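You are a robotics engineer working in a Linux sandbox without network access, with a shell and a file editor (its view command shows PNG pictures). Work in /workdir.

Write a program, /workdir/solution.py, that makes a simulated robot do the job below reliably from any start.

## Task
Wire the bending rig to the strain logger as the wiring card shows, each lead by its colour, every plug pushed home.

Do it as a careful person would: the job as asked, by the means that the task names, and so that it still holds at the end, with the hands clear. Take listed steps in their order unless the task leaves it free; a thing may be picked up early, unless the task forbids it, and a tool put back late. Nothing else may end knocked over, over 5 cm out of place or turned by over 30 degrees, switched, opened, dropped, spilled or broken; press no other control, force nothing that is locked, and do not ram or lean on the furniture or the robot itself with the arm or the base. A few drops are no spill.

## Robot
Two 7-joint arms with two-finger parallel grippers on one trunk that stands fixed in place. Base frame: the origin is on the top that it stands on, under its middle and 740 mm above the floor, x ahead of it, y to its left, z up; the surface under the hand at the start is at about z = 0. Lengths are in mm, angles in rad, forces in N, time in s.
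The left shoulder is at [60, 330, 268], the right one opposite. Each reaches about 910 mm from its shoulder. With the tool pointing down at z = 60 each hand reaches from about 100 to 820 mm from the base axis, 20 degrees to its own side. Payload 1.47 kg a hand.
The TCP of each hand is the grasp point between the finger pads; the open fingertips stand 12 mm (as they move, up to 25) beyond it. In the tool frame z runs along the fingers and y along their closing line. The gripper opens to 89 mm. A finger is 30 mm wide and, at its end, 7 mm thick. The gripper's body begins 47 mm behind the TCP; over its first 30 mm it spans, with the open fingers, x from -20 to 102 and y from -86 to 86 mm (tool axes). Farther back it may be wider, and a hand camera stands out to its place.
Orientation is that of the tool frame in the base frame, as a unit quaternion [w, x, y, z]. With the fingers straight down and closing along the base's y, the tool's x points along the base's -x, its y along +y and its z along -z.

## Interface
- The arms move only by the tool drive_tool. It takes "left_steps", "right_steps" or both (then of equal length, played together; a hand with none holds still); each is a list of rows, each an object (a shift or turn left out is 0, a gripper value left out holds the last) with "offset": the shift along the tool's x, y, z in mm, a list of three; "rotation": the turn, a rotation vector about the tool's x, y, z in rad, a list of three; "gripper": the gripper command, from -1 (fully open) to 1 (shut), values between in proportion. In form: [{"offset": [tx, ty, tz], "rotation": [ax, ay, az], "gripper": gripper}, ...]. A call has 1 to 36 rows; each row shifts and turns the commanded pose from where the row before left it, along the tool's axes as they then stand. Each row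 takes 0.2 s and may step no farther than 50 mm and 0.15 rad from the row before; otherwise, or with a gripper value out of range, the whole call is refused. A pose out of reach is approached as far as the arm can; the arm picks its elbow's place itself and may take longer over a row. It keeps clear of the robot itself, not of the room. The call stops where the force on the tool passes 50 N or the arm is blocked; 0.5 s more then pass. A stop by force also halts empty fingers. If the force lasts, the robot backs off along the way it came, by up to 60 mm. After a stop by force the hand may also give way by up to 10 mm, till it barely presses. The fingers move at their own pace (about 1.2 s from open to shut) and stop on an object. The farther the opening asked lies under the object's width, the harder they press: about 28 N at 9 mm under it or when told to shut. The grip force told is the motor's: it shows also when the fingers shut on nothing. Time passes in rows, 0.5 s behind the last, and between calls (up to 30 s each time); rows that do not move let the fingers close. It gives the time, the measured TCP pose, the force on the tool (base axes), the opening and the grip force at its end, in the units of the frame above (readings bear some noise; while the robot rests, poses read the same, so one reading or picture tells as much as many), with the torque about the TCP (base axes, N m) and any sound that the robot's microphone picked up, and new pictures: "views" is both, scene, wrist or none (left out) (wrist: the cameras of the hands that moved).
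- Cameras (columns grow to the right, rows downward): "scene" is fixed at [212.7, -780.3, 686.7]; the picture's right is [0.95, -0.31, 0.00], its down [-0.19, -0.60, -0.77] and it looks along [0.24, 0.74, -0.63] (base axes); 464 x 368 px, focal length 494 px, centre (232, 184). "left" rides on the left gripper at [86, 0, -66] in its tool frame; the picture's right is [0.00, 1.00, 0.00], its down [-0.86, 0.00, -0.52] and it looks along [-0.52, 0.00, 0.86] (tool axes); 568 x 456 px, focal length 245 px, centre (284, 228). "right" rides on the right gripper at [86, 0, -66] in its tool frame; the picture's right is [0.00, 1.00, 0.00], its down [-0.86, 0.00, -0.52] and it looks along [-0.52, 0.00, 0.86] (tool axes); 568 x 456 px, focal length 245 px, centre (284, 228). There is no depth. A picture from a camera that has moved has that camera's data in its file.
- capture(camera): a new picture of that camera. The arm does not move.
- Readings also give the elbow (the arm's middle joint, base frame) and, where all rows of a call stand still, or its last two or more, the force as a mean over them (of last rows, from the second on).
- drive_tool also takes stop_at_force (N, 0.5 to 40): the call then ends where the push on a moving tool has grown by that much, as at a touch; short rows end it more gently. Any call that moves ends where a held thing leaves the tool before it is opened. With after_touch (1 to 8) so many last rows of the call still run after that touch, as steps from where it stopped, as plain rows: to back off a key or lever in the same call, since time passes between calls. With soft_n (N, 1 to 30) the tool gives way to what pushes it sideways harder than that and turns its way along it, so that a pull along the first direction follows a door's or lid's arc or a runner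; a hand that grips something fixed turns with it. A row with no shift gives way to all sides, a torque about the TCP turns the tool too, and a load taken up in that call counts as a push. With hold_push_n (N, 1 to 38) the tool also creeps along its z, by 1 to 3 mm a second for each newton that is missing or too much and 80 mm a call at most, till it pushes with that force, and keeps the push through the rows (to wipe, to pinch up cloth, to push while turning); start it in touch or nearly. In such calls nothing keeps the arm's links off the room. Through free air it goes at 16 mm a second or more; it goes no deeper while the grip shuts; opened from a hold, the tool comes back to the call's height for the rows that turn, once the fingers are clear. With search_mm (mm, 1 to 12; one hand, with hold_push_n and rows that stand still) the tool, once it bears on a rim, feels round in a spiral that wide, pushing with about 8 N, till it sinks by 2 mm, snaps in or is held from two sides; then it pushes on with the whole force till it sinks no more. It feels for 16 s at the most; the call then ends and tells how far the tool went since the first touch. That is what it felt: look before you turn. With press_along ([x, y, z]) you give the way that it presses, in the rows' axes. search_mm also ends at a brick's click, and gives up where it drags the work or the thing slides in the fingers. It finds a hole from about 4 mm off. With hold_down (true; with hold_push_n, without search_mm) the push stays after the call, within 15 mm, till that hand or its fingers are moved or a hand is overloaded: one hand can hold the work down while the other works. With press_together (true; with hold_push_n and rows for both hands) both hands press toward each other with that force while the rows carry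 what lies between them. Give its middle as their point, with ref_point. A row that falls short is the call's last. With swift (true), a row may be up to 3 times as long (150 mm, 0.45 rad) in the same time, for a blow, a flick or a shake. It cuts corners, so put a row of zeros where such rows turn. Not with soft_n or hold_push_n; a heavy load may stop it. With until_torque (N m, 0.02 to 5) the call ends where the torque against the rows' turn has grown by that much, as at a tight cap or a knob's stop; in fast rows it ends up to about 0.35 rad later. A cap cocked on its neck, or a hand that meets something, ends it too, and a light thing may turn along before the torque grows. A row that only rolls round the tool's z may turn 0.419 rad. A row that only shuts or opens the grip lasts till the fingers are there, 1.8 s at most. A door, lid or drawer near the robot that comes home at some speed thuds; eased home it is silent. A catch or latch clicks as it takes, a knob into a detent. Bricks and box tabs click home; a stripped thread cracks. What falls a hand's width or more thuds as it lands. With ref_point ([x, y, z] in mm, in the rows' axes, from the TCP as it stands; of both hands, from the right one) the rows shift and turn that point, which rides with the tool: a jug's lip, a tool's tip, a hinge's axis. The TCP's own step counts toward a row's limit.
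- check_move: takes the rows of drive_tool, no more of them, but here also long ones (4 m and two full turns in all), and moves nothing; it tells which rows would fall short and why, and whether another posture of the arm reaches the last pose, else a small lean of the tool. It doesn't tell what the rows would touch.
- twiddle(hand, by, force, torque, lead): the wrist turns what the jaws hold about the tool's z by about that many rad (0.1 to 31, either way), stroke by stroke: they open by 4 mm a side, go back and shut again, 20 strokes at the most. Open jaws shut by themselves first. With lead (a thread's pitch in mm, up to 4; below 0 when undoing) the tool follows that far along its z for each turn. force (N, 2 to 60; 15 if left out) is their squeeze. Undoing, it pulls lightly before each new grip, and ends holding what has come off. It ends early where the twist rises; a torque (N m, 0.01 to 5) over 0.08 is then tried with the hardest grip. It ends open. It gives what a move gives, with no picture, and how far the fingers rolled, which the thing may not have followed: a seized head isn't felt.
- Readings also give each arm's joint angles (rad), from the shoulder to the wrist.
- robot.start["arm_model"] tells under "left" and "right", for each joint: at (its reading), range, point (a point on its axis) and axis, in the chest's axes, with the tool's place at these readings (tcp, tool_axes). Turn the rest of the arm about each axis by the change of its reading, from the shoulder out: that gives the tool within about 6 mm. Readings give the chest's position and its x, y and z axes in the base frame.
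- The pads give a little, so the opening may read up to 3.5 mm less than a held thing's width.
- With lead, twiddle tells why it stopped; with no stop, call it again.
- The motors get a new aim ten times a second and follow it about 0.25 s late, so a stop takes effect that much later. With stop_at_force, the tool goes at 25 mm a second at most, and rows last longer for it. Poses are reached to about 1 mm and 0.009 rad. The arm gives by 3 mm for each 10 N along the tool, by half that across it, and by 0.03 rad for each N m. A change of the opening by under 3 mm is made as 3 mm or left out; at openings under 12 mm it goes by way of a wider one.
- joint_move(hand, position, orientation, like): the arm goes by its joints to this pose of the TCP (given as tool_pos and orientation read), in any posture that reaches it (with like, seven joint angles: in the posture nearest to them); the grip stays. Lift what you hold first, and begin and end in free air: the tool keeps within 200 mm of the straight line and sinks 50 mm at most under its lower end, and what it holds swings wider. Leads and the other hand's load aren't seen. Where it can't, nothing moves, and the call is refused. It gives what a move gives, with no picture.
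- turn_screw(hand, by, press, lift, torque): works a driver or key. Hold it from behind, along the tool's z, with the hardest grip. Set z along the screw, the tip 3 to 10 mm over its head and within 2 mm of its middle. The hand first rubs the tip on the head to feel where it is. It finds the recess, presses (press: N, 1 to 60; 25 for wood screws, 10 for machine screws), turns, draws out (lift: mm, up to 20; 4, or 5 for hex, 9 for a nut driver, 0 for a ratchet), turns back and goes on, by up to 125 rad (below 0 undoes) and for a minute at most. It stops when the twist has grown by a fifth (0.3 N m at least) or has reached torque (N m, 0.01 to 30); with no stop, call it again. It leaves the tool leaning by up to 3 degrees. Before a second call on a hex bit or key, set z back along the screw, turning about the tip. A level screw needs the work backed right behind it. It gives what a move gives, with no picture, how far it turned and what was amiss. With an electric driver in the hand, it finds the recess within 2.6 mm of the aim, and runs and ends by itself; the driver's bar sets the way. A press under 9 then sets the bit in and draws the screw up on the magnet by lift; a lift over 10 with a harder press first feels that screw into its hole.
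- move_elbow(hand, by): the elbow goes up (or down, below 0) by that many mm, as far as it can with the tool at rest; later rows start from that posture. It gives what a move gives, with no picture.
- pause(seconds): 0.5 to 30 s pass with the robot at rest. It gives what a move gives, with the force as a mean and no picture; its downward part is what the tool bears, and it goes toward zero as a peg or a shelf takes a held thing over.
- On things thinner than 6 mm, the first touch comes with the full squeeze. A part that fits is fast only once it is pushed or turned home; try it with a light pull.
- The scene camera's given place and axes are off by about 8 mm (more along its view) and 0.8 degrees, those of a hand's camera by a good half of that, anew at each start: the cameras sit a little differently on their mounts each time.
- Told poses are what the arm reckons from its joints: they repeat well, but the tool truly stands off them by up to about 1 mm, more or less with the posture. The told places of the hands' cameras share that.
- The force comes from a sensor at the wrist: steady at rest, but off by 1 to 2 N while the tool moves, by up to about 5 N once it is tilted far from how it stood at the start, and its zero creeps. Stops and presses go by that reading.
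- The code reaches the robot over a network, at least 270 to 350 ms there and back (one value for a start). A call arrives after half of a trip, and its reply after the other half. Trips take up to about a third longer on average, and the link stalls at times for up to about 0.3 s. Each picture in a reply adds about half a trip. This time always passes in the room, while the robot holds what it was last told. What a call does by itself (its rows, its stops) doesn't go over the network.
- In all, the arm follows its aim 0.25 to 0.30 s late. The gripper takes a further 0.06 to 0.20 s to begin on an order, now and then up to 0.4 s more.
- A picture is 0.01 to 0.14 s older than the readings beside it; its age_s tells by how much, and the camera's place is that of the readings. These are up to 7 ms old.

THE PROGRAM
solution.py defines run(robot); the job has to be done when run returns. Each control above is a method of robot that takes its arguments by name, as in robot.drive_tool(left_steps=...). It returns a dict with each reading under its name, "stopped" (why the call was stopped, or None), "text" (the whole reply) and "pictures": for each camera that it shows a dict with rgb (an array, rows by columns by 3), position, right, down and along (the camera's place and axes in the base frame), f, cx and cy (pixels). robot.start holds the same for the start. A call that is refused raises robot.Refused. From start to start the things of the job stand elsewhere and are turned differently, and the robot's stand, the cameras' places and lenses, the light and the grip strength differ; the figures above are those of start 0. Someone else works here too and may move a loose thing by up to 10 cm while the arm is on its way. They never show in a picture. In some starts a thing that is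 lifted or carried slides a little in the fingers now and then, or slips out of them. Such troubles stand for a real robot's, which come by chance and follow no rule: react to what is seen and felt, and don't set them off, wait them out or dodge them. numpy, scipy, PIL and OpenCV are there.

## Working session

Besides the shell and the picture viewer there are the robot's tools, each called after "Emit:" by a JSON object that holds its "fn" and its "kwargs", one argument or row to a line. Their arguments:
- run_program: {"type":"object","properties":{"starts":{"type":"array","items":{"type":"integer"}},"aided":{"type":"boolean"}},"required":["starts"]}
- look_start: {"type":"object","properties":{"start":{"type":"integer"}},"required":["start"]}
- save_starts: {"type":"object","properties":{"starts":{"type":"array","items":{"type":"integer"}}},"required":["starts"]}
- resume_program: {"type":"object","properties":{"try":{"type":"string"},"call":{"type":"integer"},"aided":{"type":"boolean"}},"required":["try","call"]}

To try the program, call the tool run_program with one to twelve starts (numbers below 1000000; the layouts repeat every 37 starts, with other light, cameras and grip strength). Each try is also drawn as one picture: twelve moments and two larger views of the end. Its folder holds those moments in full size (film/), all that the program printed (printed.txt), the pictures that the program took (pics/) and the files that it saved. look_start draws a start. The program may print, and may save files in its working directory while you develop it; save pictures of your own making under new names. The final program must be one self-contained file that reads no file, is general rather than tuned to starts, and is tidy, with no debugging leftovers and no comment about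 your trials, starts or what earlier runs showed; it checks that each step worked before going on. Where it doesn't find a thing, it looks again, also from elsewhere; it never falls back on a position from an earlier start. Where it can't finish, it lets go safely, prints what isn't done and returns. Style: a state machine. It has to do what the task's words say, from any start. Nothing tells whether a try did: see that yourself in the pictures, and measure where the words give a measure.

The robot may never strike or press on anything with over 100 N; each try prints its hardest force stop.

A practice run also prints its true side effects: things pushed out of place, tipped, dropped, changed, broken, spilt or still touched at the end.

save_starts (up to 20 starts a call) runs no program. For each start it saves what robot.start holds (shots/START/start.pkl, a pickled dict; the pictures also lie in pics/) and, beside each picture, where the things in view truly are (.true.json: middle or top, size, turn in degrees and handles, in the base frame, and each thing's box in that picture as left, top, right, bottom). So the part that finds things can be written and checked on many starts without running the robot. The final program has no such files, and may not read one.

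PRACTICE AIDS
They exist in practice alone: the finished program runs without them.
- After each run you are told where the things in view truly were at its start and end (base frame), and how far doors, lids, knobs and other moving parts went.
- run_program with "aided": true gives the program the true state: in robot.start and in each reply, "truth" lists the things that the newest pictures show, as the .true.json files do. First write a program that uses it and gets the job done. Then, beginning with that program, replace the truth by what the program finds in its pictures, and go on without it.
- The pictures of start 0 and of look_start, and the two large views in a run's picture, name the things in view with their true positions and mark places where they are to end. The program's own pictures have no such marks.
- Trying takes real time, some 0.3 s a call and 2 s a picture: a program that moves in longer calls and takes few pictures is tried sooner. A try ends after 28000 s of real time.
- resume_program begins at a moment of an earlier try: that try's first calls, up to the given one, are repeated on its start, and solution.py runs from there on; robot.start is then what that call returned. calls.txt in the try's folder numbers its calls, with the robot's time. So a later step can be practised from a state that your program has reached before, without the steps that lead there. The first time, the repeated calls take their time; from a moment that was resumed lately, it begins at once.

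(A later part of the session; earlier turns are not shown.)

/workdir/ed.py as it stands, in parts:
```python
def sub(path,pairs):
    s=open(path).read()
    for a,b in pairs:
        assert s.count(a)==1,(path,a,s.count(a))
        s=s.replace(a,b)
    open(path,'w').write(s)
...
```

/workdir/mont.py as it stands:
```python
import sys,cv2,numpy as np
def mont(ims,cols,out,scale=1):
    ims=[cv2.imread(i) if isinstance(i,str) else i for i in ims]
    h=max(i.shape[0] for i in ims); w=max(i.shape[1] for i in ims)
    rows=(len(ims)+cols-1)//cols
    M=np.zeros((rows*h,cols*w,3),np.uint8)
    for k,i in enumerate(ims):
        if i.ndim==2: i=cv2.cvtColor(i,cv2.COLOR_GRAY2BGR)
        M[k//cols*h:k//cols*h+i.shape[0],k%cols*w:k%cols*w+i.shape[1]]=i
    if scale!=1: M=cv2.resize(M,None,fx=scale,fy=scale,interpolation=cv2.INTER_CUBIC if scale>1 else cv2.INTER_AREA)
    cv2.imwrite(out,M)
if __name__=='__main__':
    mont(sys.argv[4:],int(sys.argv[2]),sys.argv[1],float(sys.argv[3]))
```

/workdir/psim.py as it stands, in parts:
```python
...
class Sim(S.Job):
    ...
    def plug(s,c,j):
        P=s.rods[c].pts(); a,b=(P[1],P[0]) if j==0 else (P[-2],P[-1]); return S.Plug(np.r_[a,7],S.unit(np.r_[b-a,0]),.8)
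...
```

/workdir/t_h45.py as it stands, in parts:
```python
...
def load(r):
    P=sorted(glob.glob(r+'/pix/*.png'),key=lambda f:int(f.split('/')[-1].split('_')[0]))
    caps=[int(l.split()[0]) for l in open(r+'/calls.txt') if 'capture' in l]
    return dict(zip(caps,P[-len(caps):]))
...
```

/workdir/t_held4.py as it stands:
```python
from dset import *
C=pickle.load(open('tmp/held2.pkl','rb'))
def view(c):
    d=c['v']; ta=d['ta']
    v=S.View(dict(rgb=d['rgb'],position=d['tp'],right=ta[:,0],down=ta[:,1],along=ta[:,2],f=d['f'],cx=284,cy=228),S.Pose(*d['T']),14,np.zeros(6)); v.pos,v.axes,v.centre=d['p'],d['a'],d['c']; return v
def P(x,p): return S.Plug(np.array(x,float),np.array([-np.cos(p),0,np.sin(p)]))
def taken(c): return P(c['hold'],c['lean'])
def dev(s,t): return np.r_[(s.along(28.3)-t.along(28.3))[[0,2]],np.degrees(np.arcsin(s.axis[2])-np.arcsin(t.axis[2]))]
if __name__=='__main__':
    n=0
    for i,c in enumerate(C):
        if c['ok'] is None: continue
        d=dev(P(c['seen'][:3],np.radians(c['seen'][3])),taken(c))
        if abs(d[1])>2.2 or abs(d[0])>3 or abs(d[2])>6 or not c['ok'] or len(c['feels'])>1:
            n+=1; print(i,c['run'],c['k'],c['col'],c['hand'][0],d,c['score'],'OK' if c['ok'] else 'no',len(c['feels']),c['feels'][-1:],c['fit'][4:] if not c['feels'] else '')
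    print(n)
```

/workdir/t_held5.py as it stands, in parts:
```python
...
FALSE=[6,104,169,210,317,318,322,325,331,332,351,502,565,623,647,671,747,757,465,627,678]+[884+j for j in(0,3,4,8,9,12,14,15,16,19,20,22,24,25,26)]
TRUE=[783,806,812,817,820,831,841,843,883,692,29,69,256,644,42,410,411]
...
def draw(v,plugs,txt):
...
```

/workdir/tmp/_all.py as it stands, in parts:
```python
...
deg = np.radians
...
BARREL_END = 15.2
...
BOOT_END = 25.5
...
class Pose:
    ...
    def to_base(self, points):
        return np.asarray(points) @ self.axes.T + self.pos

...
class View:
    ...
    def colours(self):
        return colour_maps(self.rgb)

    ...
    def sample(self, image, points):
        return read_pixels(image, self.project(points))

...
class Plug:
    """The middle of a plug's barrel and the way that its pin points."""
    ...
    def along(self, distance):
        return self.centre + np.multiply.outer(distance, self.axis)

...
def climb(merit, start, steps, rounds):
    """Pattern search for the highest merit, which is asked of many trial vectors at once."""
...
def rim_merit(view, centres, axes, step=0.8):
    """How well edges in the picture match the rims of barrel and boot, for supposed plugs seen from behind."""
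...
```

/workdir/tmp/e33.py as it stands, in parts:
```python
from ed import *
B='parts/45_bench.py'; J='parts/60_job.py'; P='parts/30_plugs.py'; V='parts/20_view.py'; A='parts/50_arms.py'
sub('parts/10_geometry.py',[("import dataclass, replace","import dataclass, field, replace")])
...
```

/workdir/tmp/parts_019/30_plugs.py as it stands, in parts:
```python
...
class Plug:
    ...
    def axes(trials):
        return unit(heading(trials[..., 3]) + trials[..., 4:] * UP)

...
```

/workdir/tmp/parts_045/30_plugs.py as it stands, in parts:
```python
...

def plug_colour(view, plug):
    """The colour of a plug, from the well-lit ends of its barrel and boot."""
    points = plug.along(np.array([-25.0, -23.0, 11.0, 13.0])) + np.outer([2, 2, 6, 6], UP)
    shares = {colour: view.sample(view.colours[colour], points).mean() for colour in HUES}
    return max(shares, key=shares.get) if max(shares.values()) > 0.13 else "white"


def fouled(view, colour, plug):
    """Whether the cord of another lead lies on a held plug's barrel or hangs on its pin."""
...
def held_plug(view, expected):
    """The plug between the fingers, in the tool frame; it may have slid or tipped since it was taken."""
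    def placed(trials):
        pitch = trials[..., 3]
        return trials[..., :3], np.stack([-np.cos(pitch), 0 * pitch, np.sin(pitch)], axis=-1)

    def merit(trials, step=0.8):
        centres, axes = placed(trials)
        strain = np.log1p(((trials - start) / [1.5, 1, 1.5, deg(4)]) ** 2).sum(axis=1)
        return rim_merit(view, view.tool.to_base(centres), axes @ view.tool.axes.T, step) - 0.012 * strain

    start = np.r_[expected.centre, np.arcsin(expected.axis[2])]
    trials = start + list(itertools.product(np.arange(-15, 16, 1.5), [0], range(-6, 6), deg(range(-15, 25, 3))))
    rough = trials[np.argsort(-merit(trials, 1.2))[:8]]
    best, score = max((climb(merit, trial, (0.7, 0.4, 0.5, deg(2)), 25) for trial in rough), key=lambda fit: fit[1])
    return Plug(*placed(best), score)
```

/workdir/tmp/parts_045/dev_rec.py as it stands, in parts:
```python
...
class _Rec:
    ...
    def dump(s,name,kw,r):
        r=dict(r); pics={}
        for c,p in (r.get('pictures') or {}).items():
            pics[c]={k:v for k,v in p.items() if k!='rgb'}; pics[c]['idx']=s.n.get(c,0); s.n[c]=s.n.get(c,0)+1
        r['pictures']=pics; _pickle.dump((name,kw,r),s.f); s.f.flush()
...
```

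View /workdir/tmp/h45.png

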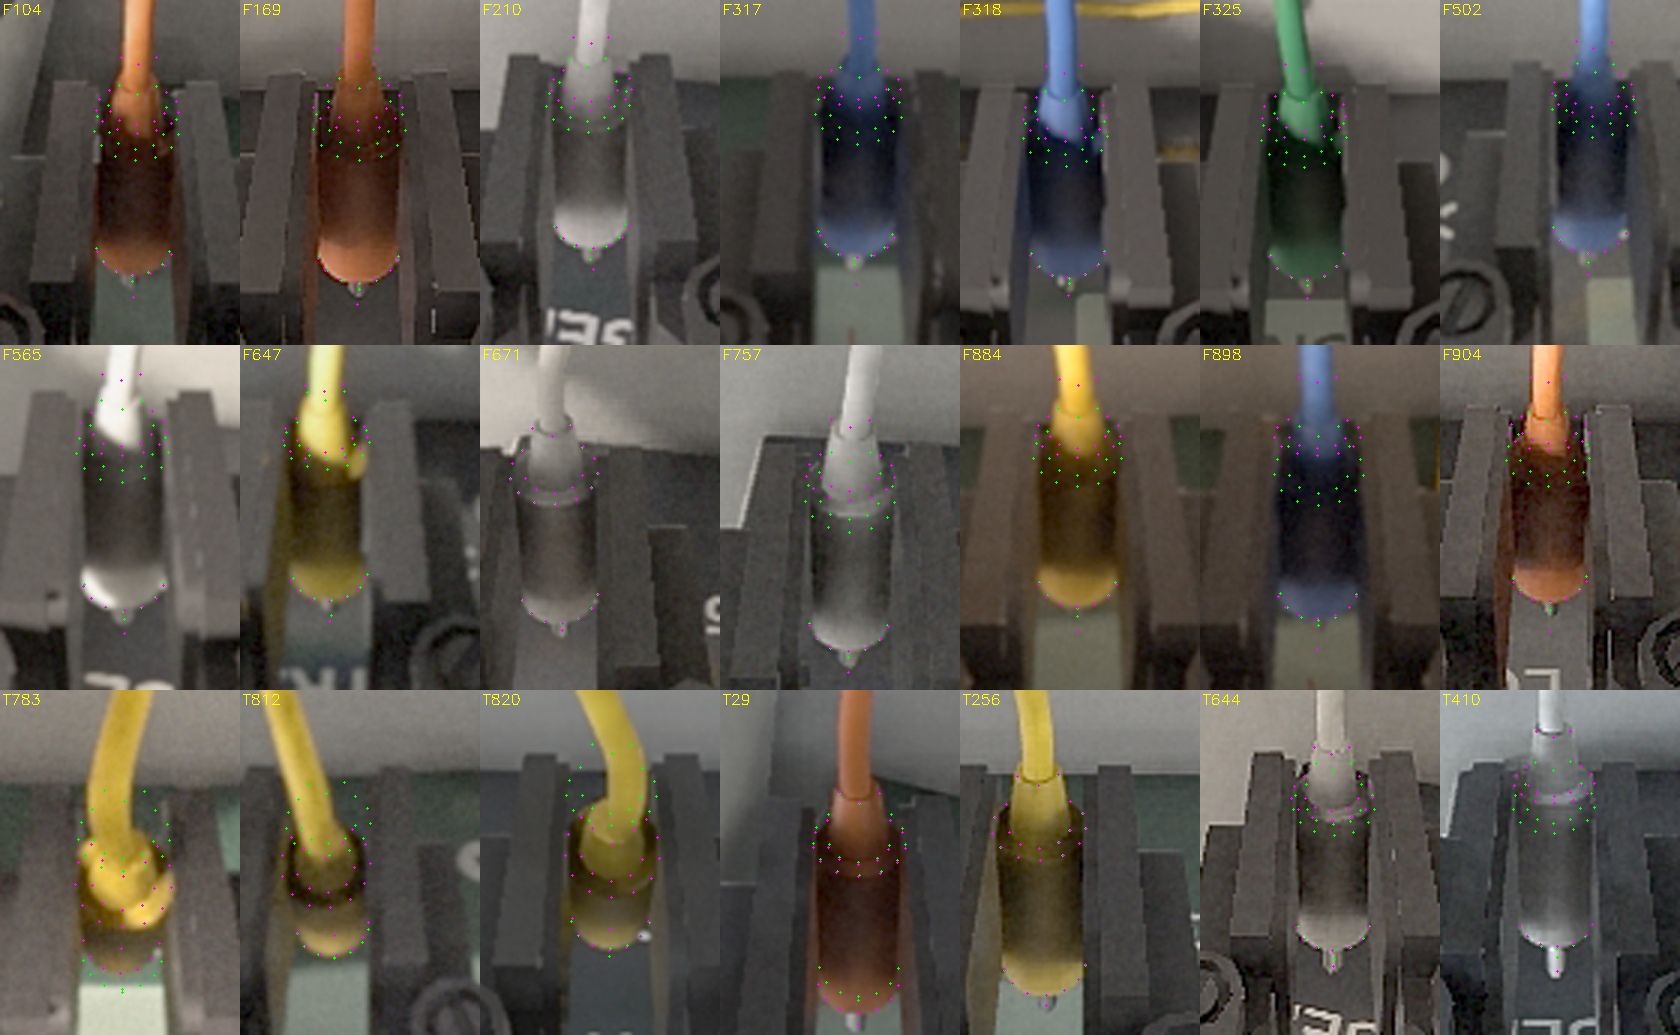

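```bash
cd /workdir && cat > t_held6.py <<'E'
from t_held5 import *
import sys
from multiprocessing import Pool
unit=S.unit
def boot_merit(view,centres,axes,step):
    stations=np.linspace(-S.BOOT_END+.5,-19,6)[:,None]
    radii=np.interp(stations,(-S.BOOT_END,-S.BARREL_END),(R0,4.6))
    sideways=unit(np.cross(axes,centres-view.pos))[:,None]
    spine=centres[:,None]+stations*axes[:,None]
    inner,outer=(view.sample(view.logs,np.concatenate([spine+s*(radii+o*step*.5)*sideways for s in(1,-1)],1)) for o in(-1,1))
    edge=np.linalg.norm(inner-outer,axis=-1)
    return (edge/(edge+.3)).mean(1)
R0=3
def held(v,t,W,K):
    def placed(tr): p=tr[...,3]; return tr[...,:3],np.stack([-np.cos(p),0*p,np.sin(p)],-1)
    start=np.r_[t.centre,np.arcsin(t.axis[2])]
    def merit(tr,step=.8):
        ce,ax=placed(tr); ce,ax=v.tool.to_base(ce),ax@v.tool.axes.T
        return (1-W)*S.rim_merit(v,ce,ax,step)+W*boot_merit(v,ce,ax,step)-K*np.log1p(((tr-start)/[1.5,1,1.5,.07])**2).sum(1)
    tr=start+list(itertools.product((-1,0,1),np.arange(-2,2.1,.5),(-1,0,1),[0]))
    near=S.climb(merit,tr[merit(tr).argmax()],(.4,.3,.3,.015),6)
    tr=[start[0],near[0][1],*start[2:]]+np.array(list(itertools.product(np.arange(-15,16,1.5),[0],range(-6,6),np.radians(range(-15,25,3)))))
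    rough=tr[np.argsort(-merit(tr,1.2))[:8]]
    g=max((S.climb(merit,x,(.7,.4,.5,.035),25) for x in rough),key=lambda f:f[1])
    return [S.Plug(*placed(b),s) for b,s in(near,g)]
def job(a): i,W,K=a; return [np.r_[dev(p,taken(C[i])),p.score] for p in held(view(C[i]),taken(C[i]),W,K)]
if __name__=='__main__':
    Ws=(0,.15,.25,.35)
    with Pool(2) as p: R={W:p.map(job,[(i,W,.012) for i in FALSE+TRUE]) for W in Ws}
    for j,i in enumerate(FALSE+TRUE):
        print('F' if i in FALSE else 'T','%3d'%i,' | '.join('%5.1f %5.1f %5.1f %.2f d=%6.3f'%(*R[W][j][1],R[W][j][1][3]-R[W][j][0][3]) for W in Ws))
E
time python3 t_held6.py
```

```text
F   6   0.2   0.1  -1.3 0.52 d= 0.001 |   0.1   0.2  -1.2 0.53 d= 0.001 |   0.1   0.2  -1.2 0.54 d= 0.001 |   0.4  -0.1  -1.2 0.55 d= 0.001
F 104   1.5  -4.7 -10.1 0.50 d= 0.002 |  -0.2  -0.3  -0.2 0.53 d= 0.001 |  -0.1  -0.4  -0.2 0.55 d= 0.001 |  -0.1  -0.2   0.0 0.58 d= 0.001
F 169   0.4   0.0   0.6 0.53 d= 0.002 |   0.2   0.1   0.5 0.54 d= 0.001 |   0.1   0.2   0.5 0.55 d= 0.001 |   0.1   0.2   0.6 0.56 d= 0.001
F 210   0.3   0.0  -0.9 0.52 d= 0.001 |   0.4  -0.1  -0.6 0.53 d= 0.001 |   0.4   0.1  -0.4 0.54 d= 0.001 |   0.4   0.2  -0.2 0.55 d= 0.001
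F 317   0.3   0.4   1.0 0.43 d= 0.001 |   0.2   0.5   1.0 0.45 d= 0.001 |   0.2   0.5   1.0 0.46 d= 0.000 |   0.2   0.5   1.1 0.47 d= 0.000
F 318   1.1  -3.0  -8.1 0.50 d= 0.027 |   0.0   0.4   0.5 0.51 d= 0.000 |   0.3   0.3   0.7 0.54 d= 0.001 |   0.2   0.3   0.6 0.56 d= 0.001
F 322   0.6  -1.6  -6.3 0.55 d= 0.006 |   0.6   0.5   0.6 0.58 d= 0.000 |   0.7   0.4   0.6 0.61 d= 0.001 |   0.7   0.4   0.6 0.63 d= 0.001
F 325   1.3  -3.7  -8.7 0.47 d= 0.006 |  -0.3   0.4   0.9 0.50 d= 0.001 |  -0.1   0.2   1.1 0.52 d= 0.001 |  -0.0   0.2   1.0 0.54 d= 0.001
F 331  -0.5  -4.3  -8.1 0.48 d= 0.035 |  -0.6  -4.0  -8.0 0.46 d= 0.016 |  -0.8  -0.7   2.4 0.45 d= 0.001 |  -0.6  -0.7   2.6 0.45 d= 0.003
F 332   1.9  -4.0 -11.3 0.54 d= 0.054 |   1.4  -3.5 -10.9 0.55 d= 0.030 |   0.6  -3.1 -11.4 0.57 d= 0.011 |   0.6  -1.5  -6.4 0.59 d= 0.002
F 351  -0.5   0.5   1.0 0.52 d= 0.002 |  -0.2   0.4   1.2 0.53 d= 0.002 |  -0.2   0.4   1.3 0.54 d= 0.001 |  -0.2   0.5   1.3 0.55 d= 0.001
F 502   0.9  -3.5  -8.2 0.46 d= 0.005 |  -0.1  -0.3  -0.2 0.46 d= 0.000 |  -0.0  -0.3  -0.1 0.46 d= 0.001 |   0.0   0.3   0.9 0.47 d= 0.001
F 565   0.0  -3.2  -9.3 0.54 d= 0.036 |  -0.5   1.4   4.3 0.53 d= 0.017 |  -0.8   1.5   4.0 0.55 d= 0.015 |  -0.9   1.5   3.9 0.57 d= 0.006
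F 623   1.3  -2.8  -7.3 0.47 d= 0.016 |   0.7   0.7   0.8 0.48 d= 0.001 |   0.5   0.9   0.9 0.50 d= 0.001 |   0.1   1.4   3.1 0.53 d= 0.003
F 647   1.0  -3.0  -8.1 0.54 d= 0.023 |   0.8  -2.6  -7.4 0.55 d= 0.003 |   0.5  -0.6  -1.7 0.57 d= 0.001 |   0.5  -0.6  -1.5 0.59 d= 0.001
F 671   3.1  -0.1   0.4 0.47 d= 0.011 |   1.4   0.6  -0.7 0.49 d= 0.002 |   1.2   0.8  -0.6 0.50 d= 0.000 |   1.3   0.7  -0.6 0.52 d= 0.002
F 747   1.3  -2.9  -6.8 0.55 d= 0.004 |  -0.2   0.4   0.7 0.56 d= 0.002 |   0.0   0.2   0.8 0.57 d= 0.001 |  -0.0   0.3   0.9 0.59 d= 0.001
F 757   0.2  -5.1 -10.6 0.49 d= 0.027 |  -0.2  -3.1  -4.9 0.52 d= 0.034 |  -0.0  -3.2  -4.7 0.54 d= 0.038 |   0.0  -3.1  -4.6 0.56 d= 0.034
F 465  -0.1  -0.8  -1.4 0.54 d= 0.003 |  -0.5  -0.6  -1.6 0.56 d= 0.002 |  -0.5  -0.7  -1.7 0.58 d= 0.002 |  -0.5  -0.6  -1.7 0.59 d= 0.003
F 627   0.2   1.9   2.6 0.43 d= 0.006 |   0.1   1.8   2.3 0.44 d= 0.002 |   1.0  -0.8  -3.1 0.44 d= 0.002 |   0.9  -0.9  -3.2 0.46 d= 0.002
F 678  -0.0  -2.9  -4.6 0.56 d= 0.005 |  -0.0  -2.9  -4.5 0.57 d= 0.006 |  -0.2  -2.8  -4.6 0.57 d= 0.005 |  -0.1  -2.7  -4.6 0.58 d= 0.003
F 884   1.5  -3.2 -11.1 0.49 d= 0.022 |   0.9   0.6  -0.0 0.50 d= 0.000 |   1.0   0.6  -0.0 0.51 d= 0.001 |   1.1   0.5  -0.1 0.53 d= 0.001
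F 887   2.1  -7.2 -15.8 0.51 d= 0.053 |   1.8  -7.1 -16.1 0.49 d= 0.012 |   0.0  -1.6  -2.1 0.51 d= 0.008 |  -0.0  -1.5  -2.2 0.53 d= 0.001
F 888   0.9  -2.9  -9.7 0.50 d= 0.035 |   0.6  -2.6  -9.5 0.49 d= 0.004 |   0.5   0.4   0.1 0.51 d= 0.001 |   0.6   0.3   0.2 0.52 d= 0.001
F 892   0.3   5.1   0.1 0.39 d= 0.024 |  -0.6  -3.4  -3.5 0.37 d= 0.001 |  -0.6  -1.3  -0.8 0.38 d= 0.001 |  -0.6  -1.2  -0.7 0.39 d= 0.001
F 893   2.8   7.8  14.2 0.38 d= 0.011 |  -0.3  -1.8  -2.4 0.38 d= 0.002 |  -0.3  -1.8  -2.4 0.38 d= 0.002 |  -0.3  -1.9  -2.6 0.38 d= 0.001
F 896   1.0  -3.0  -6.9 0.54 d= 0.006 |   0.4   0.1   0.5 0.56 d= 0.001 |   0.3   0.1   0.4 0.57 d= 0.001 |   0.1   0.1   0.2 0.58 d= 0.000
F 898   2.3  -7.5 -16.0 0.43 d= 0.041 |   0.2   4.8  -0.6 0.41 d= 0.007 |  -0.2  -1.6  -1.8 0.42 d= 0.002 |  -0.0  -1.5  -1.6 0.44 d= 0.001
F 899   1.4  -5.6 -14.8 0.43 d= 0.028 |   0.7  -0.9  -1.4 0.42 d= 0.000 |   0.6  -0.8  -1.4 0.43 d= 0.001 |   0.5  -0.7  -1.5 0.44 d= 0.001
F 900   1.2  -6.0 -16.0 0.44 d= 0.030 |   0.4  -1.1  -1.8 0.43 d= 0.001 |   0.4  -1.0  -1.8 0.44 d= 0.001 |   0.3  -0.9  -1.6 0.45 d= 0.001
F 903   0.5  -3.7  -8.6 0.54 d= 0.004 |  -0.1  -0.4   1.1 0.56 d= 0.004 |  -0.2  -0.3   1.0 0.57 d= 0.003 |  -0.2  -0.3   1.2 0.59 d= 0.003
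F 904  -0.0  -0.0   0.5 0.55 d= 0.003 |  -0.1  -0.0   0.5 0.58 d= 0.001 |   0.1  -0.1   0.5 0.59 d= 0.002 |  -0.0  -0.0   0.5 0.61 d= 0.002
F 906   0.9  -4.8 -11.9 0.44 d= 0.030 |   0.7  -4.4 -10.7 0.44 d= 0.003 |   0.2  -0.9  -0.9 0.45 d= 0.000 |   0.2  -0.9  -0.9 0.47 d= 0.000
F 908   0.5   5.3   0.3 0.42 d= 0.016 |  -0.2  -0.8  -0.4 0.43 d= 0.000 |  -0.0  -0.7  -0.2 0.44 d= 0.000 |  -0.1  -1.1  -1.6 0.46 d= 0.001
F 909   0.4   5.6  -0.7 0.42 d= 0.013 |   0.4  -0.4  -0.2 0.43 d= 0.001 |   0.3  -0.4  -0.2 0.44 d= 0.001 |   0.4  -0.3  -0.1 0.46 d= 0.001
F 910   0.2   5.8  -0.5 0.43 d= 0.004 |   0.3  -0.5  -0.6 0.45 d= 0.001 |   0.2  -0.5  -0.8 0.46 d= 0.001 |   0.2  -0.6  -0.9 0.48 d= 0.001
T 783   2.7   9.3  21.6 0.50 d= 0.072 |   0.1   4.6  11.0 0.47 d= 0.057 |   0.1   4.1   7.3 0.46 d= 0.015 |  -0.1   4.1   7.1 0.48 d= 0.004
T 806   2.7   7.8  20.3 0.43 d= 0.066 |   2.3   8.1  20.4 0.45 d= 0.057 |   2.4   8.1  20.4 0.46 d= 0.055 |   2.6   7.6  18.2 0.48 d= 0.054
T 812   2.3   6.0  20.7 0.58 d= 0.115 |   2.4   5.8  20.5 0.60 d= 0.185 |   2.5   5.7  20.3 0.61 d= 0.201 |  -4.1   1.2   2.1 0.47 d= 0.004
T 817   0.6   4.8  12.8 0.45 d= 0.042 |   0.9   4.5  12.9 0.48 d= 0.088 |   1.0   4.5  12.9 0.50 d= 0.052 |   1.1   4.4  12.9 0.52 d= 0.060
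T 820   2.6   8.1  20.8 0.50 d= 0.089 |   2.9   7.8  20.8 0.53 d= 0.124 |   3.2   7.5  20.7 0.54 d= 0.154 |   3.2   7.5  20.6 0.56 d= 0.172
T 831   3.3   5.9  22.4 0.52 d= 0.088 |   3.0   5.5  21.8 0.54 d= 0.112 |   3.0   5.5  21.8 0.56 d= 0.129 |   3.0   5.5  21.7 0.57 d= 0.145
T 841   4.2   7.8  21.7 0.48 d= 0.114 |   1.7   7.8  16.3 0.51 d= 0.125 |   1.7   7.8  16.3 0.53 d= 0.119 |   1.7   7.9  16.7 0.54 d= 0.113
T 843   2.5   4.5  13.5 0.49 d= 0.068 |   1.6   5.0  13.3 0.53 d= 0.101 |   1.5   5.1  13.3 0.55 d= 0.121 |   1.5   5.1  13.3 0.58 d= 0.141
T 883   1.6   7.8  14.9 0.44 d= 0.008 |  -2.3  -1.9  -1.7 0.46 d= 0.001 |  -2.3  -1.8  -1.7 0.48 d= 0.001 |  -2.2  -1.9  -1.7 0.50 d= 0.001
T 692   1.1   5.3  15.6 0.52 d= 0.040 |   1.3   5.0  15.5 0.54 d= 0.060 |   1.5   4.8  15.4 0.55 d= 0.067 |   1.6   4.6  15.3 0.56 d= 0.069
T  29  -0.0  -3.9  -5.8 0.49 d= 0.032 |   0.0  -3.9  -5.8 0.52 d= 0.025 |   0.0  -3.9  -5.8 0.54 d= 0.020 |   0.1  -4.0  -5.7 0.56 d= 0.016
T  69  -0.4  -4.2  -5.0 0.59 d= 0.059 |  -0.4  -4.1  -5.0 0.59 d= 0.050 |  -0.4  -4.1  -4.9 0.60 d= 0.044 |  -0.4  -4.1  -4.9 0.60 d= 0.038
T 256   0.1  -3.8  -3.3 0.56 d= 0.036 |   0.0  -3.8  -3.4 0.59 d= 0.027 |   0.0  -3.8  -3.4 0.61 d= 0.022 |   0.0  -3.7  -3.4 0.63 d= 0.016
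T 644   1.1  -2.8  -5.7 0.54 d= 0.023 |   0.8  -2.7  -6.1 0.55 d= 0.015 |   0.9  -2.8  -6.0 0.56 d= 0.009 |   0.8  -2.6  -5.8 0.57 d= 0.002
T  42  -0.1   2.9   6.8 0.53 d= 0.028 |   0.3   3.2   8.1 0.56 d= 0.024 |   0.1   2.8   6.8 0.59 d= 0.020 |   0.2   2.8   6.9 0.62 d= 0.027
T 410   2.0  -6.8 -12.3 0.47 d= 0.049 |   2.0  -6.8 -12.3 0.46 d= 0.063 |   2.0  -7.0 -12.5 0.45 d= 0.069 |   0.5   0.8   9.3 0.39 d= 0.017
T 411   2.8  -5.3  -9.0 0.56 d= 0.105 |   2.4  -5.0  -9.4 0.55 d= 0.090 |   2.7  -5.0  -8.8 0.54 d= 0.079 |   2.3  -4.8  -9.0 0.53 d= 0.069
real	1m9.249s
user	2m6.510s
sys	0m2.976s
```

```bash
cd /workdir && cat > t_held7.py <<'E'
from t_held6 import *
def held(v,t,W,W0,K=.012):
    def placed(tr): p=tr[...,3]; return tr[...,:3],np.stack([-np.cos(p),0*p,np.sin(p)],-1)
    start=np.r_[t.centre,np.arcsin(t.axis[2])]
    def merit(tr,step=.8,W=W):
        ce,ax=placed(tr); ce,ax=v.tool.to_base(ce),ax@v.tool.axes.T
        return (1-W)*S.rim_merit(v,ce,ax,step)+W*boot_merit(v,ce,ax,step)-K*np.log1p(((tr-start)/[1.5,1,1.5,.07])**2).sum(1)
    tr=start+np.array(list(itertools.product(np.arange(-15,16,1.5),[0],range(-6,6),np.radians(range(-15,25,3)))))
    rough=tr[np.argsort(-merit(tr,1.2,W0))[:8]]
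    b,s=max((S.climb(merit,x,(.7,.4,.5,.035),25) for x in (*(start+np.outer((-1.2,0,1.2),(0,1,0,0))),*rough)),key=lambda f:f[1])
    return S.Plug(*placed(b),s)
def job(a): i,W,W0=a; p=held(view(C[i]),taken(C[i]),W,W0); return np.r_[dev(p,taken(C[i])),p.score]
if __name__=='__main__':
    Ws=((.2,.2),(.25,.25),(.25,0),(.3,.1))
    with Pool(2) as p: R={W:p.map(job,[(i,*W) for i in FALSE+TRUE]) for W in Ws}
    for j,i in enumerate(FALSE+TRUE):
        if i in TRUE or any(abs(R[W][j][1])>1.5 for W in Ws): print('F' if i in FALSE else 'T','%3d'%i,' | '.join('%5.1f %5.1f %5.1f %.2f'%tuple(R[W][j]) for W in Ws))
E
time python3 t_held7.py
```

```text
F 331  -1.0  -0.6   2.3 0.44 |  -1.0  -0.6   2.3 0.45 |  -0.3  -4.1  -7.8 0.45 |  -0.7  -0.4   3.7 0.45
F 332   1.4  -3.5 -10.8 0.56 |   0.6  -3.0 -11.4 0.57 |   0.5  -3.1 -11.5 0.57 |   0.6  -1.6  -6.4 0.57
F 565  -0.9   1.6   4.1 0.54 |  -1.0   1.5   3.9 0.55 |  -1.0   1.5   3.9 0.55 |  -0.9   1.5   3.9 0.56
F 757  -0.0  -3.2  -4.7 0.53 |  -0.0  -3.2  -4.6 0.54 |   0.1  -3.2  -4.5 0.54 |  -0.0  -3.1  -4.6 0.55
F 627   0.1   1.8   2.3 0.44 |   0.1   1.5   1.9 0.44 |   0.2   1.4   1.9 0.44 |   1.1  -0.9  -2.9 0.45
F 678  -0.2  -2.8  -4.6 0.57 |  -0.2  -2.8  -4.6 0.57 |  -0.2  -2.8  -4.6 0.57 |  -0.1  -2.7  -4.6 0.57
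F 887  -0.2  -1.5  -2.3 0.50 |  -0.2  -1.5  -2.3 0.51 |   0.0  -1.6  -2.1 0.51 |  -0.1  -1.5  -2.2 0.52
F 893  -0.3  -1.8  -2.3 0.38 |  -0.2  -1.8  -2.3 0.38 |  -0.2  -1.8  -2.3 0.38 |  -0.3  -1.9  -2.6 0.38
F 898  -0.2  -1.6  -1.9 0.41 |  -0.2  -1.6  -1.8 0.42 |  -0.2  -1.6  -1.8 0.42 |  -0.2  -1.6  -1.8 0.43
T 783   2.9   9.2  21.8 0.50 |   2.9   9.3  21.9 0.50 |   2.9   9.3  21.9 0.50 |   2.9   9.4  22.1 0.50
T 806   8.4   4.5  21.7 0.48 |   8.0   4.7  21.6 0.49 |   8.0   4.7  21.6 0.49 |   8.1   4.6  21.5 0.50
T 812   2.4   5.9  20.5 0.60 |   2.5   5.7  20.3 0.61 |   2.5   5.7  20.3 0.61 |   2.6   5.6  20.3 0.61
T 817   1.0   4.5  12.9 0.49 |   1.0   4.5  12.9 0.50 |   1.0   4.5  12.9 0.50 |   1.0   4.5  12.9 0.51
T 820   3.2   7.6  20.7 0.53 |   3.2   7.5  20.7 0.54 |   3.2   7.5  20.7 0.54 |   3.2   7.5  20.7 0.55
T 831   3.2   5.4  21.9 0.55 |   3.2   5.4  21.9 0.56 |   3.2   5.4  21.9 0.56 |   3.0   5.6  21.8 0.57
T 841   1.7   7.8  16.3 0.52 |   1.7   7.8  16.3 0.52 |   1.7   7.8  16.3 0.53 |   1.7   7.9  16.7 0.53
T 843   2.2   4.7  13.4 0.54 |   2.2   4.7  13.4 0.55 |   2.2   4.7  13.4 0.55 |   1.6   5.0  13.3 0.56
T 883  -2.6  -1.7  -1.8 0.47 |  -2.5  -1.7  -1.8 0.48 |  -2.5  -1.7  -1.8 0.48 |  -2.0  -2.0  -1.6 0.49
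T 692   1.4   4.8  15.4 0.54 |   1.6   4.7  15.4 0.55 |   1.6   4.7  15.4 0.55 |   1.5   4.6  15.2 0.56
T  29   0.0  -3.9  -5.8 0.53 |   0.1  -4.0  -5.7 0.54 |   0.1  -4.0  -5.7 0.54 |   0.1  -3.9  -5.7 0.55
T  69  -0.3  -4.2  -4.9 0.60 |  -0.4  -4.1  -4.9 0.60 |  -0.4  -4.1  -4.9 0.60 |  -0.4  -4.1  -4.9 0.60
T 256   0.0  -3.8  -3.4 0.60 |   0.0  -3.8  -3.4 0.61 |   0.0  -3.8  -3.4 0.61 |   0.0  -3.8  -3.4 0.62
T 644   1.1  -2.8  -5.7 0.56 |   1.0  -2.8  -5.9 0.56 |   0.9  -2.8  -6.0 0.56 |   0.9  -2.7  -5.7 0.57
T  42   0.3   3.2   8.1 0.58 |   0.3   3.2   8.1 0.59 |   0.3   3.2   8.0 0.59 |   0.3   3.3   8.2 0.60
T 410   1.9  -6.8 -12.4 0.45 |   2.0  -7.0 -12.5 0.45 |   2.0  -7.0 -12.5 0.45 |   2.0  -7.0 -12.5 0.45
T 411   2.4  -5.0  -9.4 0.54 |   2.7  -5.0  -8.8 0.54 |   2.7  -5.0  -8.8 0.54 |   2.7  -5.1  -8.8 0.54
real	1m28.155s
user	2m39.522s
sys	0m3.988s
```

```bash
cd /workdir && python3 - <<'E'
from ed import *
sub('parts/30_plugs.py',[
('''def plug_colour(view, plug):''','''def boot_merit(view, centres, axes, step):
    """The same for the boot's flanks, which the edge of a shadow does not feign as it may a rim."""
    stations = np.linspace(0.5 - BOOT_END, -19, 6)[:, None]
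    radii = np.interp(stations, (-BOOT_END, -BARREL_END), (3, 4.6))
    spine, sideways = centres[:, None] + stations * axes[:, None], unit(np.cross(axes, centres - view.pos))[:, None]
    inner, outer = (view.sample(view.logs, np.hstack([spine + side * (radii + out) * sideways for side in (1, -1)]))
                    for out in (-step / 2, step / 2))
    edge = np.linalg.norm(inner - outer, axis=-1)
    return (edge / (edge + 0.3)).mean(axis=1)


def plug_colour(view, plug):'''),
('''        strain = np.log1p(((trials - start) / [1.5, 1, 1.5, deg(4)]) ** 2).sum(axis=1)
        return rim_merit(view, view.tool.to_base(centres), axes @ view.tool.axes.T, step) - 0.012 * strain
''','''        supposed = view, view.tool.to_base(centres), axes @ view.tool.axes.T, step
        strain = np.log1p(((trials - start) / [1.5, 1, 1.5, deg(4)]) ** 2).sum(axis=1)
        return 0.75 * rim_merit(*supposed) + 0.25 * boot_merit(*supposed) - 0.012 * strain
'''),
('''    rough = trials[np.argsort(-merit(trials, 1.2))[:8]]
''','''    rough = [*(start + np.outer([-1.2, 0, 1.2], [0, 1, 0, 0])), *trials[np.argsort(-merit(trials, 1.2))[:8]]]
''')])
E
grep -n "^HUES" -A2 parts/30_plugs.py
cat > t_held8.py <<'E'
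from t_held5 import *
from multiprocessing import Pool
def job(i):
    c=C[i]; v=view(c); p=S.held_plug(v,taken(c)); b=S.Plug(v.tool.to_base(p.centre),v.tool.axes@p.axis)
    return p.centre,p.axis,p.score,S.plug_colour(v,b),bool(S.fouled(v,c['col'],b))
if __name__=='__main__':
    with Pool(2) as p: R=p.map(job,range(len(C)))
    pickle.dump(R,open('tmp/held_new.pkl','wb'))
    for i,(c,(ce,ax,s,col,f)) in enumerate(zip(C,R)):
        d=dev(S.Plug(ce,ax),taken(c)); o=dev(P(c['seen'][:3],np.radians(c['seen'][3])),taken(c))
        if i not in FALSE and c['ok'] is not None and (abs(d-o)>[2.5,1.3,4]).any() or f or col!=c['col'] or s<.4: print(i,c['run'],c['col'],'new',d,'%.2f'%s,'old',o,c['ok'],c['feels'][-1:],col if col!=c['col'] else '','FOUL'*f)
    print(np.percentile([r[2] for r in R],[0,1,10,50,90])*100)
E
time python3 t_held8.py
```

```text
5:HUES = {"red": (-25, 10.5), "orange": (10.5, 34), "yellow": (34, 85), "green": (110, 175), "blue": (195, 255)}
6-COLOURS = (*HUES, "white")
7-CORD_STRIDE = 6.0       # between the points of a traced cord
3 032_start38 orange new [16.1 -0.3 -0.6] 0.54 old [16.1 -0.3 -0.6] False []  FOUL
61 032_start49 red new [ 0.3 -1.4  5.9] 0.55 old [-3.2 -0.2  2.2] True [[0.0, 0.0, 5.96]]  
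66 032_start49 red new [ 1.2  6.4 16.3] 0.56 old [-1.4 -1.7  2.8] False [[-1.4, 0.0, 8.48]]  
112 032_start74025 white new [3.1 2.7 5.1] 0.52 old [ 4.9 -0.6 -0.6] True [[0.0, 0.0, 7.29]]  
134 033_start45 green new [0.2 0.1 0.6] 0.54 old [ 4.3  8.5 16.6] False [[-1.4, 0.0, 14.8]]  
135 033_start45 green new [ 0.4 -0.6 -1.1] 0.52 old [ 0.3 -0.5 -1.2] False []  FOUL
185 033_start56 white new [-0.6 -0.4  1.3] 0.48 old [-0.4 -1.8 -2.9] True [[0.0, 0.0, 6.84]]  
186 033_start56 white new [0.3 2.4 6.5] 0.54 old [ 0.3 -0.2 -2. ] True [[0.0, 0.0, 8.43]]  
202 033_start57 green new [-0.3 -0.  -0.7] 0.45 old [-0.4 -2.  -3.3] True [[0.0, 1.5, 9.93]]  
333 034_start3706 white new [ 0.6 -2.9 -6.1] 0.48 old [-0.3  0.   1.5] True [[0.0, -1.5, 7.92]]  
350 034_start3711 white new [ 0.3  1.3 -0.6] 0.37 old [-0.   1.5 -0.6] True [[0.0, 0.0, 3.03]]  
356 034_start3711 red new [0.6 0.2 0.3] 0.54 old [ 0.2  5.2 -0.7] True [[0.0, 0.0, 12.04]]  
464 035_start3717 white new [ 0.  -0.4  0.1] 0.56 old [ 2.   6.5 13.1] False [[-1.4, 0.0, 13.23]]  
539 037_start337023 white new [3.3 1.6 2.9] 0.51 old [ 0.5 -2.2 -4.2] True [[0.0, 0.0, 2.29]]  
568 037_start402776 green new [-0.   2.1  1.9] 0.54 old [-0.   0.4 -0.2] True [[0.0, 0.0, 7.1]]  
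626 037_start74013 white new [ 2.5 -0.7 -1.3] 0.48 old [2.2 1.3 0.7] True [[0.0, 0.0, 7.47]]  
629 037_start74013 orange new [ 0.  -0.7 -2.4] 0.48 old [ 0.1 -2.2 -5. ] True [[0.0, 0.0, 12.77]]  
651 042_start74013 white new [-0.6  0.2  1.1] 0.53 old [ 0.  -1.5 -2. ] True [[0.0, 0.0, 11.9]]  
806 044_start8994 red new [ 8.1  4.6 21.5] 0.49 old [ 1.9  8.5 20.4] True [[0.0, 0.0, 2.38]]  
814 044_start8998 blue new [-0.1 -0.4 -0.5] 0.48 old [-0.2  1.   3.2] True [[0.0, 0.0, 7.51]]  
861 044_start9014 white new [ 4.1 -0.5 -1.1] 0.46 old [7.9 3.5 7.3] False [[-1.4, 0.0, 16.28]]  
862 044_start9014 white new [4.6 1.8 3.8] 0.43 old [0.7 3.7 1.4] True [[0.0, 0.0, 8.83]]  
883 044_start9016 red new [-2.3 -1.8 -1.7] 0.48 old [ 1.5  7.9 15. ] True [[0.0, 0.0, 2.1]]  
884 045_start517779 yellow new [ 0.9  0.6 -0.2] 0.51 old [  6.9 -22.6  -4. ] None []  FOUL
886 045_start517779 yellow new [1.6 0.3 0. ] 0.53 old [  6.9 -22.6  -4. ] None []  FOUL
887 045_start517779 yellow new [-0.1 -1.5 -2.1] 0.51 old [  6.9 -22.6  -4. ] None []  FOUL
888 045_start517779 yellow new [0.5 0.4 0.2] 0.51 old [  6.9 -22.6  -4. ] None []  FOUL
892 045_start517779 green new [-0.5 -1.5 -0.8] 0.38 old [  6.9 -22.6  -4. ] None []  
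893 045_start517779 green new [-0.2 -1.7 -2.1] 0.38 old [  6.9 -22.6  -4. ] None []  
[37.3 44.  49.5 56.3 62.5]
real	7m1.786s
user	13m20.779s
sys	0m15.425s
```

```bash
cd /workdir && cat > t_foul.py <<'E'
from t_held5 import *
R=pickle.load(open('tmp/held_new.pkl','rb')); ims=[]
for i,(c,(ce,ax,s,col,f)) in enumerate(zip(C,R)):
    v=view(c); plug=S.Plug(v.tool.to_base(ce),v.tool.axes@ax)
    _,sideways,down=v.tool.axes.T; across=np.linspace(-5,5,9)[:,None]
    barrel,pin=(plug.along(np.arange(*st))[:,None]+across*sideways for st in((-14,14),(16,29)))
    barrel,pin=barrel-np.sqrt(49-across**2)*down,pin-3*down
    o=[(h,n,round((v.sample(v.colours[h],p)>.22).mean(),2)) for h in S.HUES if h!=c['col'] for n,p in(('b',barrel),('p',pin))]
    o=[x for x in o if x[2]>.03]
    if o or f:
        print(i,c['run'],c['col'],[(h,n,float(x)) for h,n,x in o],f,c['ok']); ims.append(draw(v,[],str(i)))
mont(ims[:28],7,'tmp/h45.png',1)
E
python3 t_foul.py
```

```text
3 032_start38 orange [('yellow', 'b', 0.22), ('yellow', 'p', 0.11)] True False
5 032_start38 orange [('red', 'b', 0.05)] False True
38 032_start45 red [('orange', 'b', 0.04)] False True
44 032_start47 yellow [('orange', 'b', 0.04)] False True
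99 032_start555006 yellow [('orange', 'b', 0.04)] False True
116 032_start74025 orange [('red', 'b', 0.04)] False True
135 033_start45 green [('blue', 'p', 0.2)] True False
169 033_start53 orange [('red', 'b', 0.04)] False False
369 034_start3712 orange [('red', 'b', 0.04)] False True
514 037_start271282 yellow [('orange', 'b', 0.04)] False True
591 037_start534262 yellow [('orange', 'b', 0.04)] False True
646 042_start74013 yellow [('orange', 'b', 0.04)] False True
677 042_start7445 orange [('red', 'b', 0.04)] False True
884 045_start517779 yellow [('orange', 'b', 0.33)] True None
885 045_start517779 yellow [('orange', 'b', 0.06)] False None
886 045_start517779 yellow [('orange', 'b', 0.43)] True None
887 045_start517779 yellow [('orange', 'b', 0.37)] True None
888 045_start517779 yellow [('orange', 'b', 0.17)] True None
889 045_start517779 yellow [('orange', 'b', 0.04)] False None
904 045_start517779 orange [('red', 'b', 0.04)] False None
907 045_start517779 red [('yellow', 'p', 0.04)] False None
```

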